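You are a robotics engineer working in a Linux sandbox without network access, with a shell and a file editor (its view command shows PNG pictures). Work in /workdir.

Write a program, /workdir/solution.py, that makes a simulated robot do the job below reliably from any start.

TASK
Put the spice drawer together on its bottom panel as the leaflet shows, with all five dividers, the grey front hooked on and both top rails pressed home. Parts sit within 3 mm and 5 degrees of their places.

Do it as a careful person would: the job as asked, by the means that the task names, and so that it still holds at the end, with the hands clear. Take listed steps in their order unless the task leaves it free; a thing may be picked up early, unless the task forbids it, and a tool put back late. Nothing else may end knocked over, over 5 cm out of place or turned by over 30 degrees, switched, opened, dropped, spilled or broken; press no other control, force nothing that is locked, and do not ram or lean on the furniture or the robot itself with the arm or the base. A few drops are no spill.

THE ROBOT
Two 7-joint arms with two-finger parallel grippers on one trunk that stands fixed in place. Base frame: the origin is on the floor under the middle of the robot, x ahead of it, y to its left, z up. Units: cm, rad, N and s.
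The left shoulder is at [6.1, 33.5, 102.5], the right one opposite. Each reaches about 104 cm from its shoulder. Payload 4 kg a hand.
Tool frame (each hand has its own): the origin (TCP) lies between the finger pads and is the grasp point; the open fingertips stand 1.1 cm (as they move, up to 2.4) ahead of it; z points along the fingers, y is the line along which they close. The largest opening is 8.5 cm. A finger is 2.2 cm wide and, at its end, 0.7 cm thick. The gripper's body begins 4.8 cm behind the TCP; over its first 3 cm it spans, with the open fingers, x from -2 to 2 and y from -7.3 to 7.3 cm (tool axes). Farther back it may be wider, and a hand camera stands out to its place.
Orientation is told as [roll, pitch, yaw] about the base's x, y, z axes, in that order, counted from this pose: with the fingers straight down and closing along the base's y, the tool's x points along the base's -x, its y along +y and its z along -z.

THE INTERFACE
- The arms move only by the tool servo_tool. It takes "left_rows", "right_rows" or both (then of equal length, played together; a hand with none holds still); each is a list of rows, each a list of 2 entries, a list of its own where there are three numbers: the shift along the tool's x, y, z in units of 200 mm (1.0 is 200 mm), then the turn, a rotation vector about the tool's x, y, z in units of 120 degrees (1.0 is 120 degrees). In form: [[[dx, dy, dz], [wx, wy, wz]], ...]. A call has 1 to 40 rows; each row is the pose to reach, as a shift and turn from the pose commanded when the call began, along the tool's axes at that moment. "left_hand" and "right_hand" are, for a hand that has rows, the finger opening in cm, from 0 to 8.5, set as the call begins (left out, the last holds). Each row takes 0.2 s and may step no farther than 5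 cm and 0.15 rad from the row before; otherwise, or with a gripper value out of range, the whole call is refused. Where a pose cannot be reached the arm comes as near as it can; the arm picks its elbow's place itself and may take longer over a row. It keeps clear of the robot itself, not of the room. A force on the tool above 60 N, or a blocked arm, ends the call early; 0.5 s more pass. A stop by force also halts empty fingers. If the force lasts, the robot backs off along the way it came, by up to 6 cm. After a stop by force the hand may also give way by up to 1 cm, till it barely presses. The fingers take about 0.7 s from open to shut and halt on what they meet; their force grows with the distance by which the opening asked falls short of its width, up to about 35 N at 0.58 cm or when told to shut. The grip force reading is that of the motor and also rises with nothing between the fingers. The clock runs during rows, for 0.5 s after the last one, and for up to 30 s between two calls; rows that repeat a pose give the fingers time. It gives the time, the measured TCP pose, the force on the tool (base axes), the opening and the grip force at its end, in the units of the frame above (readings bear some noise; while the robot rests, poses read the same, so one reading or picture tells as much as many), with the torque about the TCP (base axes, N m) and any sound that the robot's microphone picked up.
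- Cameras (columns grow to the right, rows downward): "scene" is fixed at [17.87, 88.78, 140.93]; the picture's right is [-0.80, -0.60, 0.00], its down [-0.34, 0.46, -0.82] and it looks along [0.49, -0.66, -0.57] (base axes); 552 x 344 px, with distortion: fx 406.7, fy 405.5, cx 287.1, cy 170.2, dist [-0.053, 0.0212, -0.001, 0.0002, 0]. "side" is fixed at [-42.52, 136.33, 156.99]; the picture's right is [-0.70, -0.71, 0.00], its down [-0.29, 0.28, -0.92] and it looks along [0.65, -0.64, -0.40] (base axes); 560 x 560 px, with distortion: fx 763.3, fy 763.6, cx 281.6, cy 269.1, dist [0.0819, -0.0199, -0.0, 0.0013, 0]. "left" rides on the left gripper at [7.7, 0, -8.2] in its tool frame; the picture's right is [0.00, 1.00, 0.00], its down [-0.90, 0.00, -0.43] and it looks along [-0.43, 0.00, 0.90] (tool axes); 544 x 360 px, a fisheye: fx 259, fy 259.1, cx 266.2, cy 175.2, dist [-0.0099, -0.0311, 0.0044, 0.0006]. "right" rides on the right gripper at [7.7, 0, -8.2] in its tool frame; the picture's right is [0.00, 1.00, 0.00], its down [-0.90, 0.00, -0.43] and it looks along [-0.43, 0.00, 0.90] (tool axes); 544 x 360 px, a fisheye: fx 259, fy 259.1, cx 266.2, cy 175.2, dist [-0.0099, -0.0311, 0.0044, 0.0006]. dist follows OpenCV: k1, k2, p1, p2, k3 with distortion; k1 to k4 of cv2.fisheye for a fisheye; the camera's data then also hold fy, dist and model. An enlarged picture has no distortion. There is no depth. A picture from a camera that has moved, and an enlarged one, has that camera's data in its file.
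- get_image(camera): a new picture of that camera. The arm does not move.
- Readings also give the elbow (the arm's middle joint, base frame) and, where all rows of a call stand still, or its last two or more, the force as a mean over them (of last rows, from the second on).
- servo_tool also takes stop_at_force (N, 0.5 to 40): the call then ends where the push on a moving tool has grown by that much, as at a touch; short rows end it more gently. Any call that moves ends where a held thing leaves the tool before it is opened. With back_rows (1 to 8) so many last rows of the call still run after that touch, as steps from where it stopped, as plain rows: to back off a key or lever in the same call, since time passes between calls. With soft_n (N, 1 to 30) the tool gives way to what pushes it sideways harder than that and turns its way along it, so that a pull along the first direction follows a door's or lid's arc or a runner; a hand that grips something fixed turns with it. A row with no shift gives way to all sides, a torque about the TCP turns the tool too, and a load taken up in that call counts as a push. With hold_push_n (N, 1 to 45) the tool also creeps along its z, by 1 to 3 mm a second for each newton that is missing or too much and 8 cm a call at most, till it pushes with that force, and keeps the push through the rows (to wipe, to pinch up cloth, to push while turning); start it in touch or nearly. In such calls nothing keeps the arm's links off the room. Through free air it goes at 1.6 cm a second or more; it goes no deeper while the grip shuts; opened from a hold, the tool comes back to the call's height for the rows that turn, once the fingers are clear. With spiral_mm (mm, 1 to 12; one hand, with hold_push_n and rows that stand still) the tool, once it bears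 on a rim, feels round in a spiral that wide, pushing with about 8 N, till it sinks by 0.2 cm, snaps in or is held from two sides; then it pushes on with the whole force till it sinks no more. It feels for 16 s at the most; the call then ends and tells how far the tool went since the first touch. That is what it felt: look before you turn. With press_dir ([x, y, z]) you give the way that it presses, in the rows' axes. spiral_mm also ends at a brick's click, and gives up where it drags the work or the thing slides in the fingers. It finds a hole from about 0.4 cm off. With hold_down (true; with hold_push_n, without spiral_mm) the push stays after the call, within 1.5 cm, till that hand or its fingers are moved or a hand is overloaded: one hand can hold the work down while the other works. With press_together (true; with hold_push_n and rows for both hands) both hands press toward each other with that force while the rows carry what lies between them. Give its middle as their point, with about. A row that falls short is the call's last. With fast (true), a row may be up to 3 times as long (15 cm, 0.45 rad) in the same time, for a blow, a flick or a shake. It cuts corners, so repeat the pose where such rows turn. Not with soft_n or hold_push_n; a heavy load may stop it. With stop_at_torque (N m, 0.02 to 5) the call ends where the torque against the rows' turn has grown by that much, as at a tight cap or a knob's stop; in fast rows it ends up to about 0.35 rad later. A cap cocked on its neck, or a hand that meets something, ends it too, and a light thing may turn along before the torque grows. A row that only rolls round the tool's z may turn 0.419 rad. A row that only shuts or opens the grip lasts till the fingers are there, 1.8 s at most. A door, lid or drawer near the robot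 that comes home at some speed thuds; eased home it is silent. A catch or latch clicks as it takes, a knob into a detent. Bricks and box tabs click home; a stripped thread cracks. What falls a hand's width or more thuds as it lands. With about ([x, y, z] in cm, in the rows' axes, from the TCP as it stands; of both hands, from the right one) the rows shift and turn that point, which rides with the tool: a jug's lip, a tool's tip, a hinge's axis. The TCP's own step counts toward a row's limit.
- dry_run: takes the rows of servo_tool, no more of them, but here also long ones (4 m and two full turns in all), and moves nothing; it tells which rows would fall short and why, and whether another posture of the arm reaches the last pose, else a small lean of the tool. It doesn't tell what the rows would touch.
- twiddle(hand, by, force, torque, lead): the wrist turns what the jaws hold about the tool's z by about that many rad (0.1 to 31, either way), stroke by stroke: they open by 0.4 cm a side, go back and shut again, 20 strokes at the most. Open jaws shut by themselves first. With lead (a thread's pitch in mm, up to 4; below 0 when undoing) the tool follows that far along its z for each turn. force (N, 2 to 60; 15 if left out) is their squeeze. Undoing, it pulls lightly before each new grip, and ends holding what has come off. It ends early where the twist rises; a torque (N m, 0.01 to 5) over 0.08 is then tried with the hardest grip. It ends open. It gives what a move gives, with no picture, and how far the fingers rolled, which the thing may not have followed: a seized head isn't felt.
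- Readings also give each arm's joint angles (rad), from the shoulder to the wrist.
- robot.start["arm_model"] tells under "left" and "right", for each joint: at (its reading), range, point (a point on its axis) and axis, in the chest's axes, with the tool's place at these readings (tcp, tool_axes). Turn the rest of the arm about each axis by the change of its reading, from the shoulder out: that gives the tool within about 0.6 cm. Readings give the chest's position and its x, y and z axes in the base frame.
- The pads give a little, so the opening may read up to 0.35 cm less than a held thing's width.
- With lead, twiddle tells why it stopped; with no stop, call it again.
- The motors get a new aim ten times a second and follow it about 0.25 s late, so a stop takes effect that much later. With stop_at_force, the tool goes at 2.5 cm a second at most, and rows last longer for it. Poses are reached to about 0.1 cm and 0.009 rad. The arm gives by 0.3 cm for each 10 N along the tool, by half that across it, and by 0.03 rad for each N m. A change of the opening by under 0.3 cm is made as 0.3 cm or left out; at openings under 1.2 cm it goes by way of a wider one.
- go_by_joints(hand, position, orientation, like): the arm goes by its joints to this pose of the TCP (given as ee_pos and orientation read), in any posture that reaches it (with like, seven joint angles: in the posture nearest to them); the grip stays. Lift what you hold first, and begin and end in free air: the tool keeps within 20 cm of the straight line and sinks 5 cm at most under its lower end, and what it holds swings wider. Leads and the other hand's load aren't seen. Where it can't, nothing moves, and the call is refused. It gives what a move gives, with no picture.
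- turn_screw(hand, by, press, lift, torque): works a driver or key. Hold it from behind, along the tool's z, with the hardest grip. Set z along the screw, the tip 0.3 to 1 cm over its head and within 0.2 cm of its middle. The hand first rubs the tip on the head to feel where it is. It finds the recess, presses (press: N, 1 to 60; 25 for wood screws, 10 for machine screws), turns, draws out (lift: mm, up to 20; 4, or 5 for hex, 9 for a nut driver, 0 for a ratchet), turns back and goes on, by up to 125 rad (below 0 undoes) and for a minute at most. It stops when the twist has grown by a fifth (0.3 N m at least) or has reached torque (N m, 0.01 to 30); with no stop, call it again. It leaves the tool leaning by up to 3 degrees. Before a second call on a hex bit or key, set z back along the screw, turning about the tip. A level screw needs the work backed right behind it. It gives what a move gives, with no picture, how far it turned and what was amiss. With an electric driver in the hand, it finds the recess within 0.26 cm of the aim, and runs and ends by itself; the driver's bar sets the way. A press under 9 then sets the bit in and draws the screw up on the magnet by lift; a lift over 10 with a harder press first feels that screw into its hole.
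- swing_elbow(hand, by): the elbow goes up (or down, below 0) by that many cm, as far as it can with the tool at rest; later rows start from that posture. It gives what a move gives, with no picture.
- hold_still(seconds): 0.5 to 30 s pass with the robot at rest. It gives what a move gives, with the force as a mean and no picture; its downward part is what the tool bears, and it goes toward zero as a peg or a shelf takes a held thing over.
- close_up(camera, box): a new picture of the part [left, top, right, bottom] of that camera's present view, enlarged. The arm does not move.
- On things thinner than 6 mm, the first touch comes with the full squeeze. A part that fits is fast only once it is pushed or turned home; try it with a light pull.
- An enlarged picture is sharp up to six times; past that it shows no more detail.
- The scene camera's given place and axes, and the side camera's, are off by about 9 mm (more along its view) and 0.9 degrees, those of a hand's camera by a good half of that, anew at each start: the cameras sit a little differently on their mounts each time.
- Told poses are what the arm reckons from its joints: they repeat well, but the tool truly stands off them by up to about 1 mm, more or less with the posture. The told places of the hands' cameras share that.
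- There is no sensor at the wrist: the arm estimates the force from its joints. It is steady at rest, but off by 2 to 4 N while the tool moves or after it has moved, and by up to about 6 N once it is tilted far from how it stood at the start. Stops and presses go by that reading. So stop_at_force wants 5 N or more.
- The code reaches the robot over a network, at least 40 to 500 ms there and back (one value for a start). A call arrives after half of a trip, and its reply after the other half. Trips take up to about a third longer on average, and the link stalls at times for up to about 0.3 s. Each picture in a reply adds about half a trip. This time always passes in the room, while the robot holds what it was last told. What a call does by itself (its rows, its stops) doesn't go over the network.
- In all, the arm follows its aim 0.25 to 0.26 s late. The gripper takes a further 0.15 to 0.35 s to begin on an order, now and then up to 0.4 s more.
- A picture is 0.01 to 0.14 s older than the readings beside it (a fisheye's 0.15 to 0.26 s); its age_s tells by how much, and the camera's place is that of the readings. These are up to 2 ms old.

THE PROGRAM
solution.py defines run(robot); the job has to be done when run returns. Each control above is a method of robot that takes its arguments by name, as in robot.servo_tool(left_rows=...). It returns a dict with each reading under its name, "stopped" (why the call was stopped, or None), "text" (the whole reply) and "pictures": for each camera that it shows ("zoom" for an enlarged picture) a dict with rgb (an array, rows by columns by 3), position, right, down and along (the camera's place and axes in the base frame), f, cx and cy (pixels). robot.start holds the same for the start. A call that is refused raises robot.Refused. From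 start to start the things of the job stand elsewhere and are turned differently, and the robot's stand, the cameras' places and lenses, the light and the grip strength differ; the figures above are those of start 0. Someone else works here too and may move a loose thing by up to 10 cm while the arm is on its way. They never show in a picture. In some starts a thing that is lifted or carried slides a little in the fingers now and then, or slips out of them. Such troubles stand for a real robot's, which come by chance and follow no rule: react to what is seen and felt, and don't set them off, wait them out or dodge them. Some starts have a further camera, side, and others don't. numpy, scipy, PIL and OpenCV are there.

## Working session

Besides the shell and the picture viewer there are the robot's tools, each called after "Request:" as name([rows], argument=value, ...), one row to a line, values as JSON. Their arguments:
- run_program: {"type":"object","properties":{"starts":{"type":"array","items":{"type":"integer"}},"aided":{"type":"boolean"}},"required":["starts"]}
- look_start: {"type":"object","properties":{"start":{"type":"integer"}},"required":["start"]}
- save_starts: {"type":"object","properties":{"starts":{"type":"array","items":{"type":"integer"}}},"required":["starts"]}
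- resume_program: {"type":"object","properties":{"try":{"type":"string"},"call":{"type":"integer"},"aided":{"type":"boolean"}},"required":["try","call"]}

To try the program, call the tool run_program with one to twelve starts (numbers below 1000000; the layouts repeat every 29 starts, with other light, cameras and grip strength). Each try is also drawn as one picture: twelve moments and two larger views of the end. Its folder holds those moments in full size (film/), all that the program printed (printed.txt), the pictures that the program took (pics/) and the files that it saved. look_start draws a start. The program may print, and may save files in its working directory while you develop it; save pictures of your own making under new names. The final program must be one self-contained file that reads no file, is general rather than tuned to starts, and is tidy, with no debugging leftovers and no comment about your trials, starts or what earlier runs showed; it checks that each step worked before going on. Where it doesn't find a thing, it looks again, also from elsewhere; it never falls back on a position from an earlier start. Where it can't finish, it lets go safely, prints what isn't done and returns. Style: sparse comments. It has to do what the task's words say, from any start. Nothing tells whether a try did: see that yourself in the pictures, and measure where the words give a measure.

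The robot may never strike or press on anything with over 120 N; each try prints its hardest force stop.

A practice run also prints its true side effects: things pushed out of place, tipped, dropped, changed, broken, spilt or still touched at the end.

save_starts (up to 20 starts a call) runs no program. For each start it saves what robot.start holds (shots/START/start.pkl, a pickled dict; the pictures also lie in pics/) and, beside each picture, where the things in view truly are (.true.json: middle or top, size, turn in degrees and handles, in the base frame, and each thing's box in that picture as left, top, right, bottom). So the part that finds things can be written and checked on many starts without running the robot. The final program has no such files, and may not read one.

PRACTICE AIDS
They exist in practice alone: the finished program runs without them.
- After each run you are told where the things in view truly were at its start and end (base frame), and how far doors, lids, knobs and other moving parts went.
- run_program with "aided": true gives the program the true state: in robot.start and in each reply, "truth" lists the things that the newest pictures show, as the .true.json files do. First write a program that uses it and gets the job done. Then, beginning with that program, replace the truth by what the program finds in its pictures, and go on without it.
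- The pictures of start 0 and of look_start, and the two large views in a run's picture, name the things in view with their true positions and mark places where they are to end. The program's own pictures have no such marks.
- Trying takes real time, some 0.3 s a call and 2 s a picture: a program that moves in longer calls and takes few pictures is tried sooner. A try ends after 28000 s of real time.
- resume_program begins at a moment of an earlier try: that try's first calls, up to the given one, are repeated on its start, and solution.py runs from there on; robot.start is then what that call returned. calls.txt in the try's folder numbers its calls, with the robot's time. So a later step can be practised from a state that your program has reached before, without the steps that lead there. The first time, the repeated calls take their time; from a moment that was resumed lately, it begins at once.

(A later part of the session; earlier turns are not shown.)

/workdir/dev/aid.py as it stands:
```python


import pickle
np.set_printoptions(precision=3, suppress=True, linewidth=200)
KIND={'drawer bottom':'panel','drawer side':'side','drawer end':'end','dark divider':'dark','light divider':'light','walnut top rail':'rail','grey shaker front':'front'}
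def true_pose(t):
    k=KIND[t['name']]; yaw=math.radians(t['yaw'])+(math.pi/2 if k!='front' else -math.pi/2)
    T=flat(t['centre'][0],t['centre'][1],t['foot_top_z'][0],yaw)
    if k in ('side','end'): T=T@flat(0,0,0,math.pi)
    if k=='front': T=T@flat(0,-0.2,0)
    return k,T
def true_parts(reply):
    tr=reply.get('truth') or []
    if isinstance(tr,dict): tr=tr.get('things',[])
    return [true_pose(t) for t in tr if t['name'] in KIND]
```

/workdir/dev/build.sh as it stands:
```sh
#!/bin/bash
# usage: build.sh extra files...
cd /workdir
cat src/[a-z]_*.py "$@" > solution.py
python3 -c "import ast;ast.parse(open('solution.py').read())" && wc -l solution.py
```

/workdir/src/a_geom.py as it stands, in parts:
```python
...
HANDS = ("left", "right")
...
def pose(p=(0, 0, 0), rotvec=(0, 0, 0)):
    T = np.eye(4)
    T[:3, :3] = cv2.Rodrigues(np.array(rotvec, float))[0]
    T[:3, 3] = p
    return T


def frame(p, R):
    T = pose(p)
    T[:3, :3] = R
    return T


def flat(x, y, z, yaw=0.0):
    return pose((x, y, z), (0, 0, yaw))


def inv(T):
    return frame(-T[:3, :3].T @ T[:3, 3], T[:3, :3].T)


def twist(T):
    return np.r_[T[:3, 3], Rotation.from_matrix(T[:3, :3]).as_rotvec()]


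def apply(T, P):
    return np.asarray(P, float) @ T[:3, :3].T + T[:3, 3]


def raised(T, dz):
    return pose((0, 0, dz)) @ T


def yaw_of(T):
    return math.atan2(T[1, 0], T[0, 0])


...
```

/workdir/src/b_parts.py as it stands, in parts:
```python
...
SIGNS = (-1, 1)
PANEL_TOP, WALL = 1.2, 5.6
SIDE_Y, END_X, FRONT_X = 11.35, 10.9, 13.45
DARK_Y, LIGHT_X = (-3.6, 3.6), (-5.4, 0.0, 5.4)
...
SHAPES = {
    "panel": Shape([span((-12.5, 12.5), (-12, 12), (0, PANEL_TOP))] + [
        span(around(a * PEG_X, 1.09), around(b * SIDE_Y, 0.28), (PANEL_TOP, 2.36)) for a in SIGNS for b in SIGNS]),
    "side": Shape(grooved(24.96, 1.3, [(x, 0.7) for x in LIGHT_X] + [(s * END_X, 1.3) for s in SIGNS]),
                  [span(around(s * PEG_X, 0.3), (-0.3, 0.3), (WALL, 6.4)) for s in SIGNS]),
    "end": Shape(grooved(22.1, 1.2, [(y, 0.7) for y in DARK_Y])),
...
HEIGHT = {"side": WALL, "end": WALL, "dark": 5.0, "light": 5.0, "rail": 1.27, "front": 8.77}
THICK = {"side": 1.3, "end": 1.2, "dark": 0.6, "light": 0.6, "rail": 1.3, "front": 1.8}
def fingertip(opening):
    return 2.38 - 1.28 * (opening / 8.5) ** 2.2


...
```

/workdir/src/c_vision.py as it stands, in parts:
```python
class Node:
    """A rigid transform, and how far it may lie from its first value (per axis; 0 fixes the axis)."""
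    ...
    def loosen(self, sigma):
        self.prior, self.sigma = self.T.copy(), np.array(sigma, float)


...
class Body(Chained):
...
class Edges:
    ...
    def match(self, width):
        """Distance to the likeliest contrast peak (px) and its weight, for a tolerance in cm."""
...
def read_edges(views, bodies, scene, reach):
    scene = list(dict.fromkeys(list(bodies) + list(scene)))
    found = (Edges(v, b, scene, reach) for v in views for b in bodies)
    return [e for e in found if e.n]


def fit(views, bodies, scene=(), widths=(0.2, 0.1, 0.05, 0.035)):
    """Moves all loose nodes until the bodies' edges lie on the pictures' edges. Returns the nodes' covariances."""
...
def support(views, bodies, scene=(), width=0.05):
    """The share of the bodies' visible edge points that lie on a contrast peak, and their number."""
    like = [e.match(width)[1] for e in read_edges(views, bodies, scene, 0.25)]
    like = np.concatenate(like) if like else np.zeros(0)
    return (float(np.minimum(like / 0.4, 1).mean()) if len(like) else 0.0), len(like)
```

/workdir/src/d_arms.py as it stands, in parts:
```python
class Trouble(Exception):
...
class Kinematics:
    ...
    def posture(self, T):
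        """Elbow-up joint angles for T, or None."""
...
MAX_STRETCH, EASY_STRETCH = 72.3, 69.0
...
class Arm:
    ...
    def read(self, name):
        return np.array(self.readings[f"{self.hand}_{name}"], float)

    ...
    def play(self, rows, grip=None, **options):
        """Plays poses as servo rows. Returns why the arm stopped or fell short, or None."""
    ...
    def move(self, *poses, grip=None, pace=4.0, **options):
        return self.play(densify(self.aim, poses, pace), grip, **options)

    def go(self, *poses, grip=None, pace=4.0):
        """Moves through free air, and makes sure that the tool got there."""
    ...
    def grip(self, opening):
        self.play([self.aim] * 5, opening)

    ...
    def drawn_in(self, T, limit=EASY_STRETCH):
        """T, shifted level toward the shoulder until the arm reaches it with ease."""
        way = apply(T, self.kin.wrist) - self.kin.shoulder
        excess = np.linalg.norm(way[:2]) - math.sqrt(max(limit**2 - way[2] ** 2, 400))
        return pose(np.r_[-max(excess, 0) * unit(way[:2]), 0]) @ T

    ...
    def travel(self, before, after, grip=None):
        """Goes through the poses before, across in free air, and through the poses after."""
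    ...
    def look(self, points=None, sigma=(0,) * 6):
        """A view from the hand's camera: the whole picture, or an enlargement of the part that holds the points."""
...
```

```bash
cd /workdir; cat > dev/x2.py <<'EOF'

def hand_pose(p, heading, tilt):
    c, s = math.cos(tilt), math.sin(tilt)
    return flat(*p, heading) @ frame((0, 0, 0), np.array([[c, 0, s], [0, -1, 0], [s, 0, -c]]))

QUARTER = math.pi / 2
SEATS = {
    "side": [flat(0, s * SIDE_Y, PANEL_TOP, (1 + s) * QUARTER) for s in SIGNS],
    "end": [flat(s * END_X, 0, PANEL_TOP, s * QUARTER) for s in SIGNS],
    "dark": [flat(0, y, PANEL_TOP) for y in DARK_Y],
    "light": [flat(x, 0, PANEL_TOP, QUARTER) for x in LIGHT_X],
    "front": [flat(s * FRONT_X, 0, 0.25, s * QUARTER) for s in SIGNS],
    "rail": [flat(0, s * SIDE_Y, PANEL_TOP + WALL) for s in SIGNS],
}
ENTRY = {"side": 1.2, "end": 5.6, "dark": 5.6, "light": 5.6, "front": 1.4, "rail": 0.8}
LOG = []

def note(name, view, **extra):
    LOG.append(dict(name=name, picture=view.picture, **extra))
    pickle.dump(LOG, open('log.pkl', 'wb'))

def show(name, view, bodies, scene=()):
    im = view.rgb[:, :, ::-1].astype(np.uint8).copy()
    for e in read_edges([view], bodies, scene, 0.25):
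        m, w = e.match(0.05)
        for uv, n, ww in zip(e.uv, e.normal, w):
            t = np.array([n[1], -n[0]]) * 2
            cv2.line(im, tuple(int(v) for v in (uv - t) * 16), tuple(int(v) for v in (uv + t) * 16), (0, 255, 0) if ww > 0.2 else (0, 0, 255), 1, cv2.LINE_AA, 4)
    cv2.imwrite(f'{len(LOG):03d}_{name}.png', im)

def grasp_pose(kind, u, s, tilt):
    z = HEIGHT[kind] + (0.7 if kind == "front" else 0)
    if kind == "rail":
        z = 0.2 + fingertip(1.3) * math.cos(tilt) + 1.1 * math.sin(tilt)
    return hand_pose((u - s * 1.3 * math.sin(tilt), 0, z), (1 - s) * QUARTER, tilt)

def corners(body):
    s = body.shape
    return apply(body.T, list(itertools.product(*zip(s.lo, s.hi))))

class Job:
    def __init__(self, robot):
        self.robot = robot
        self.readings = dict(robot.start)
        self.arms = [Arm(robot, h, self.readings) for h in HANDS]
        self.arms[0].other, self.arms[1].other = self.arms[::-1]
        bodies = [Body(SHAPES[k], [Node(T)], k) for k, T in true_parts(robot.start)]
        self.panel = next(b for b in bodies if b.kind == "panel")
        self.base = self.panel.chain[0]
        self.loose = [b for b in bodies if b is not self.panel]
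        self.placed = []
        self.free = {k: list(v) for k, v in SEATS.items()}

    @property
    def scene(self):
        return [self.panel] + self.placed + self.loose

    def state(self, arm, text):
        print(f"  {text}: miss {twist(inv(arm.aim) @ arm.T) * [10,10,10,1000,1000,1000]} F {arm.read('ft_force')} M {arm.read('torque')} w {arm.opening} gf {arm.read('gripper_force')} t {self.readings['t']}",
              [l for l in self.readings['text'].splitlines() if 'sound' in l or 'hear' in l])

    def calibrate(self, arm):
        views = []
        c = self.panel.T[:3, 3]
        way = math.atan2(*(c - arm.kin.shoulder)[1::-1])
        for heading, tilt, h, back in ((0, 0.45, 17, 3), (1.2, 0.6, 13, 5), (-1.2, 0.6, 13, 5), (0, 0.8, 13, 10)):
            T = arm.drawn_in(flat(*c, way + heading) @ hand_pose((-back, 0, h), 0, tilt))
            arm.travel([], [T])
            views.append(arm.look(sigma=(0.02, 0.02, 0.02, 0.0005, 0.0005, 0.0005)))
            note('cal', views[-1], hand=arm.hand)
        self.base.loosen((0.3, 0.3, 0.1, 0, 0, 0.02))
        fit(views, [self.panel], self.scene, widths=(0.8, 0.4, 0.2, 0.1, 0.05, 0.035))
        print('calibrated', arm.hand, twist(inv(arm.told_mount) @ arm.mount.T), self.panel.T[:3, 3], yaw_of(self.panel.T), [support([v], [self.panel], self.scene) for v in views])
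        arm.mount.loosen((0,) * 6)

    def strain(self, arm, T):
        way = apply(T, arm.kin.wrist) - arm.kin.shoulder
        turn = abs(math.remainder(yaw_of(T) - math.atan2(way[1], way[0]), 2 * math.pi))
        stretch = np.linalg.norm(way)
        return math.inf if stretch > MAX_STRETCH else max(stretch - 64, 0) ** 2 / 30 + max(turn - 1.5, 0) ** 2

    def plan(self, kind):
        options = []
        flips = (0, 2) if kind in ("dark", "light", "rail") else (0,)
        for arm, part, (i, seat), flip, s, tilt, u in itertools.product(
                self.arms, [b for b in self.loose if b.kind == kind], enumerate(self.free[kind]), flips, SIGNS,
                (0.4, 0.55, 0.7), (-2.5, 0, 2.5)):
            G = grasp_pose(kind, u, s, tilt)
            seat = seat @ flat(0, 0, 0, flip * QUARTER)
            poses = [part.T @ G, raised(part.T @ G, 5), self.panel.T @ seat @ G, raised(self.panel.T @ seat @ G, ENTRY[kind] + 1)]
            cost = sum(self.strain(arm, T) for T in poses) / 2 + 10 * (tilt - 0.55) ** 2 + 0.3 * abs(u) + (arm.hand == 'right') * 0.5
            if cost < math.inf:
                options.append((cost, arm, part, i, seat, G, poses, (s, tilt, u)))
        for cost, arm, part, i, seat, G, poses, info in sorted(options, key=lambda o: o[0]):
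            if all(arm.kin.posture(T) is not None for T in poses):
                print('plan', kind, arm.hand, round(cost, 2), info, part.T[:3, 3], seat[:3, 3], [round(arm.kin.stretch(T), 1) for T in poses])
                return arm, part, i, seat, G
        raise Trouble('no plan')

    def park(self, arm):
        s = 1 if arm.hand == "left" else -1
        T = hand_pose((42, s * 42, 104), 0, 0.3)
        if np.linalg.norm(arm.T[:3, 3] - T[:3, 3]) > 3:
            arm.travel([], [T])

    def pick(self, arm, part, G):
        node = part.chain[0]
        self.park(arm.other)
        arm.travel([], [arm.drawn_in(raised(part.T @ G, 9), 71)], grip=THICK[part.kind] + 1.8)
        view = arm.look()
        node.loosen((0.5, 0.5, 0, 0, 0, 0.03))
        fit([view], [part], self.scene)
        note('pre', view, hand=arm.hand); show('pre', view, [part], self.scene)
        print('  refined', twist(inv(node.prior) @ node.T), support([view], [part], self.scene))
        arm.go(raised(part.T @ G, 3.5))
        why = arm.move(part.T @ G, stop_at_force=8, pace=0.5)
        self.state(arm, f'down {why}')
        arm.grip(0)
        self.state(arm, 'shut')
        view = arm.look()
        node.loosen((0.2, 0.2, 0.03, 0.005, 0.003, 0.02))
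        fit([view], [part], self.scene)
        note('grip', view, hand=arm.hand); show('grip', view, [part], self.scene)
        held = inv(view.chain[0].T) @ part.T
        print('  held', twist(G @ held), support([view], [part], self.scene))
        self.loose.remove(part)
        arm.go(raised(arm.aim, 2.5), pace=0.8)
        self.state(arm, 'lifted')
        return Node(held)

    def sight(self, arm, part, hold, seat, zoom, wide=False):
        views = [arm.look()]
        tool = views[0].chain[0]
        part.chain = [tool, hold]
        if zoom:
            s = np.sign((inv(part.T) @ arm.T)[0, 0])
            x = part.shape.hi[0]
            views.append(arm.look(apply(part.T, [(s * a, y, z) for a in (x - 5, x + 1.5) for y in (-2, 2) for z in (-1, HEIGHT[part.kind])])))
            views[1].chain[0] = tool
        self.base.loosen((0.5, 0.5, 0.05, 0.001, 0.001, 0.03))
        hold.loosen((0.05, 0.05, 0.05, 0.001, 0.004, 0.004))
        for b in self.placed:
            b.chain[1].loosen((0.04, 0.04, 0, 0, 0, 0.003))
        bodies = [self.panel, part] + self.placed
        fit(views, bodies, self.scene, widths=(0.4, 0.2, 0.1, 0.05, 0.035) if wide else (0.1, 0.05, 0.035))
        for v in views:
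            note('hover', v, hand=arm.hand); show('hover', v, bodies, self.scene)
        print('  sight base', twist(inv(self.base.prior) @ self.base.T), 'hold', twist(inv(hold.prior) @ hold.T), support(views, [part], bodies), support(views, [self.panel] + self.placed, [part]))
        for b in self.placed:
            print('     ', b.kind, twist(inv(b.seat) @ b.chain[1].T))

    def target(self, kind, seat):
        """The seat, shifted with the grooves or dowels that take the part."""
        hosts = {"side": None, "end": "side", "light": "side", "dark": "end", "rail": "side", "front": "end"}[kind]
        walls = [b for b in self.placed if b.kind == hosts]
        if not walls:
            return self.panel.T @ seat
        tips = apply(seat, [(-11, 0, 0), (11, 0, 0)])
        moved = []
        for tip in tips:
            wall = min(walls, key=lambda b: abs(apply(inv(b.seat), tip)[1]))
            moved.append(apply(wall.chain[1].T @ inv(wall.seat), tip))
        d = moved[1] - moved[0]
        return self.panel.T @ flat(*np.mean(moved, 0)[:2], seat[2, 3], math.atan2(d[1], d[0]))

    def settle(self, arm, hold, goal):
        aim = goal @ inv(hold.T)
        rng = np.random.default_rng(len(LOG))
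        for k in range(12):
            miss = twist(inv(goal) @ arm.T @ hold.T)
            if abs(miss[5]) < 0.0012 + 0.0001 * k and np.abs(miss[3:5]).max() < 0.006:
                break
            arm.play([raised(aim, 0.8) @ pose((0, 0, 0), rng.normal(0, 0.02, 3)), aim, aim])
        print('  yaw settled', k, miss * [10, 10, 10, 1000, 1000, 1000])
        for k in range(16):
            miss = twist(inv(goal) @ arm.T @ hold.T)
            if np.abs(miss[:2]).max() < 0.015 + 0.001 * k and abs(miss[2]) < 0.08:
                break
            aim = frame(goal[:3, 3] - (arm.T @ hold.T)[:3, 3] + arm.T[:3, 3], arm.aim[:3, :3])
            arm.play([pose(rng.normal(0, 0.3, 3) * [1, 1, 0] + [0, 0, rng.uniform(0.5, 1)]) @ aim, aim, aim])
        print('  place settled', k, miss * [10, 10, 10, 1000, 1000, 1000])

    def place(self, arm, part, hold, seat):
        kind = part.kind
        over = raised(self.target(kind, seat), ENTRY[kind] + 2) @ inv(hold.T)
        z = 86 + hold.T[2, 3] * 0 + HEIGHT[kind]
        high = lambda T: arm.drawn_in(raised(T, z - T[2, 3]), 71)
        arm.travel([high(arm.aim)], [high(over), arm.drawn_in(over, 72)])
        self.state(arm, 'over')
        self.sight(arm, part, hold, seat, False, True)
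        if kind == 'front':
            raise Trouble('front')
        for attempt in range(4):
            goal = raised(self.target(kind, seat), ENTRY[kind] + 0.3)
            arm.go(goal @ inv(hold.T), pace=1.5)
            self.sight(arm, part, hold, seat, True)
            goal = raised(self.target(kind, seat), ENTRY[kind] + 0.3)
            self.settle(arm, hold, goal)
            self.state(arm, 'hover')
            top = arm.aim
            blocked = False
            depth = 0
            for step in ([0.55, 0.25] + [0.3] * 2 if kind != 'rail' else [0.5, 0.2, 0.2]):
                depth += step
                why = arm.play([raised(top, -depth + step / 2), raised(top, -depth), raised(top, -depth), raised(top, -depth)])
                miss = twist(inv(raised(goal, -depth)) @ arm.T @ hold.T)
                self.state(arm, f'probe {depth:.2f} {why} {miss * [10, 10, 10, 1000, 1000, 1000]}')
                if miss[2] > 0.2:
                    blocked = True
                    break
            if not blocked or kind == 'rail':
                break
            arm.go(raised(top, 0.5))
        bottom = raised(top, -ENTRY[kind] - 0.45)
        why = arm.move(bottom, pace=0.3, stop_at_force=8)
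        miss = twist(inv(self.target(kind, seat)) @ arm.T @ hold.T)
        self.state(arm, f'seat {why} {miss * [10, 10, 10, 1000, 1000, 1000]}')
        why = arm.play([arm.aim] * 8, hold_push_n=15)
        miss = twist(inv(self.target(kind, seat)) @ arm.T @ hold.T)
        self.state(arm, f'pushed {why} {miss * [10, 10, 10, 1000, 1000, 1000]}')
        arm.play([arm.T] * 2)
        arm.grip(THICK[kind] + 1.4)
        arm.go(raised(arm.aim, 3.5), arm.drawn_in(raised(arm.aim, 9), 71), pace=2)
        part.seat = seat
        part.chain = [self.base, Node(inv(self.panel.T) @ self.target(kind, seat))]
        self.placed.append(part)
        r = self.robot.get_image(camera=arm.hand)
        print('  truth', [(t['name'], t['centre'], t['yaw'], t['tilt'], t['foot_top_z']) for t in r['truth'] if t['name'] in KIND and np.hypot(*(np.array(t['centre'][:2]) - self.panel.T[:2, 3])) < 15])


def run(robot):
    job = Job(robot)
    job.park(job.arms[1])
    job.calibrate(job.arms[0])
    done = [job.arms[0]]
    for kind in ["side"] * 2 + ["end"] * 2 + ["dark"] * 2 + ["light"] * 3:
        arm, part, i, seat, G = job.plan(kind)
        if arm not in done:
            job.park(arm.other)
            job.calibrate(arm)
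            done.append(arm)
        hold = job.pick(arm, part, G)
        job.place(arm, part, hold, seat)
        job.free[kind].pop(i)
EOF
dev/build.sh dev/aid.py dev/x2.py
```

```text
863 solution.py
```

Request:
run_program(starts=[1], aided=true)

```text
start 1: the program ran to its end; ended at 553 s after 320 calls; force stops 0; side effects: none; picture: runs/011_start1/film.png
truly, at the start (base frame, cm): drawer bottom middle [64.2, 19.6, 75.2], turned -100.0 degrees; drawer side middle [61.6, 53.1, 78.0], turned -87.0 degrees; drawer end middle [61.8, 48.8, 77.6], turned 93.0 degrees; dark divider middle [64.3, -2.6, 77.3], turned -89.0 degrees; drawer side middle [62.0, 44.4, 78.0], turned 93.0 degrees; drawer end middle [62.2, 40.1, 77.6], turned -87.0 degrees; dark divider middle [64.5, -10.0, 77.3], turned -89.0 degrees; light divider middle [64.2, 1.1, 77.3], turned -89.0 degrees; light divider middle [64.4, -6.3, 77.3], turned -89.0 degrees; light divider middle [64.6, -13.7, 77.3], turned -89.0 degrees; grey shaker front middle [63.3, 63.8, 78.4], turned 93.0 degrees; walnut top rail middle [60.5, -18.9, 74.6], turned -88.0 degrees; walnut top rail middle [62.4, -28.2, 74.6], turned -116.0 degrees; divider rack middle [64.4, -6.3, 75.1], turned -89.0 degrees; maple clamping caul middle [65.2, -63.3, 90.4], turned 89.0 degrees; board rack middle [61.9, 46.6, 75.1], turned -87.0 degrees
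truly, at the end (base frame, cm): drawer bottom middle [64.5, 19.5, 75.2], turned -100.0 degrees; drawer side middle [66.4, 30.7, 78.4], turned -100.0 degrees; drawer end middle [53.8, 21.4, 78.0], turned -10.0 degrees; dark divider middle [63.9, 16.0, 77.7], turned -100.0 degrees; drawer side middle [62.6, 8.3, 78.4], turned 80.0 degrees; drawer end middle [75.3, 17.7, 78.0], turned 170.0 degrees; dark divider middle [65.1, 23.1, 77.7], turned -100.0 degrees; light divider middle [64.5, 19.6, 77.7], turned 170.0 degrees; light divider middle [59.2, 20.5, 77.7], turned 170.0 degrees; light divider middle [69.8, 18.6, 77.7], turned 170.0 degrees; grey shaker front middle [63.3, 63.8, 78.4], turned 93.0 degrees; walnut top rail middle [60.5, -18.9, 74.6], turned -88.0 degrees; walnut top rail middle [62.4, -28.2, 74.6], turned -116.0 degrees; drawer leaflet middle [90.0, 29.3, 87.3], turned -89.0 degrees; divider rack middle [64.4, -6.4, 75.1], turned -89.0 degrees; board rack middle [61.9, 46.6, 75.1], turned -87.0 degrees
ht base [-0.043  0.028 -0.019  0.     0.     0.001] hold [-0.011 -0.004 -0.015 -0.     0.    -0.001] (0.995117479739878, 67) (0.9645692185452287, 499)
      side [ 0.017 -0.035 -0.     0.    -0.     0.002]
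      side [-0.011 -0.03   0.     0.    -0.     0.004]
      end [ 0.011 -0.019 -0.    -0.    -0.    -0.   ]
      end [ 0.023 -0.051  0.     0.    -0.     0.   ]
      dark [ 0.012 -0.002  0.     0.    -0.     0.001]
      dark [-0.053  0.025  0.    -0.    -0.     0.001]
      light [-0.005  0.031  0.    -0.     0.    -0.001]
      light [-0.004  0.018 -0.    -0.     0.     0.001]
  yaw settled 2 [ 0.384  0.043 -0.086 -0.311 -3.165  0.815]
  place settled 2 [ 0.072  0.091  0.214 -0.311 -3.165  0.815]
  hover: miss [ 0.173 -0.091 -0.145  0.161  3.167 -0.848] F [ 0.8 -1.5 -2. ] M [ 0.    0.09 -0.24] w 0.6 gf 27.5 t 531.7 []
  probe 0.55 None [ 0.154  0.207  0.114 -0.311 -3.165  0.815]: miss [ 0.191 -0.207 -0.017  0.161  3.167 -0.848] F [ 2.1 -3.   0.1] M [ 0.33  0.16 -0.24] w 0.6 gf 27.3 t 533.4 []
  probe 0.80 None [ 0.203  0.519  0.114 -0.311 -3.165  0.815]: miss [ 0.232 -0.519  0.008  0.161  3.167 -0.848] F [ 2.  -3.   0.3] M [ 0.36  0.14 -0.21] w 0.6 gf 27.9 t 535.1 []
  probe 1.10 None [ 0.219  0.42  -0.186 -0.311 -3.165  0.815]: miss [ 0.089 -0.421  0.272  0.161  3.167 -0.848] F [ 2.6 -2.6  0. ] M [ 0.17  0.23 -0.28] w 0.6 gf 27.5 t 536.8 []
  probe 1.40 None [ 0.071  0.7   -0.186 -0.311 -3.165  0.815]: miss [-0.037 -0.7    0.194  0.161  3.167 -0.848] F [ 2.  -1.6 -0.6] M [ 0.    0.07 -0.26] w 0.6 gf 27.5 t 538.5 []
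  seat None [ 0.762  0.254 -0.087  0.54  -3.164  1.34 ]: miss [ 1.39  -0.205 -0.805  1.161  3.167 -0.849] F [ 1.9 -1.5  2.7] M [ 0.18  0.16 -0.09] w 0.6 gf 27.5 t 542.5 []
  pushed None [ 1.009  0.693 -0.088  2.241 -3.163  2.391]: miss [0. 0. 0. 0. 0. 0.] F [-1.4  4.3 15.3] M [ 0.17  0.33 -0.22] w 0.6 gf 27.8 t 545.0 []
  truth [('drawer bottom', [64.5, 19.5, 75.2], -100.0, 0, [74.0, 76.4]), ('drawer side', [66.4, 30.7, 78.4], -100.0, 0, [75.2, 81.6]), ('drawer end', [53.8, 21.4, 78.0], -10.0, 0, [75.2, 80.8]), ('dark divider', [63.9, 16.0, 77.7], -100.0, 0, [75.2, 80.2]), ('drawer side', [62.6, 8.3, 78.4], 80.0, 0, [75.2, 81.6]), ('drawer end', [75.3, 17.7, 78.0], 170.0, 0, [75.2, 80.8]), ('dark divider', [65.1, 23.1, 77.7], -100.0, 0, [75.2, 80.2]), ('light divider', [64.5, 19.6, 77.7], 170.0, 0, [75.2, 80.2]), ('light divider', [59.2, 20.5, 77.7], 170.0, 0, [75.2, 80.2]), ('light divider', [69.8, 18.6, 77.7], 170.0, 0, [75.2, 80.2])]
```

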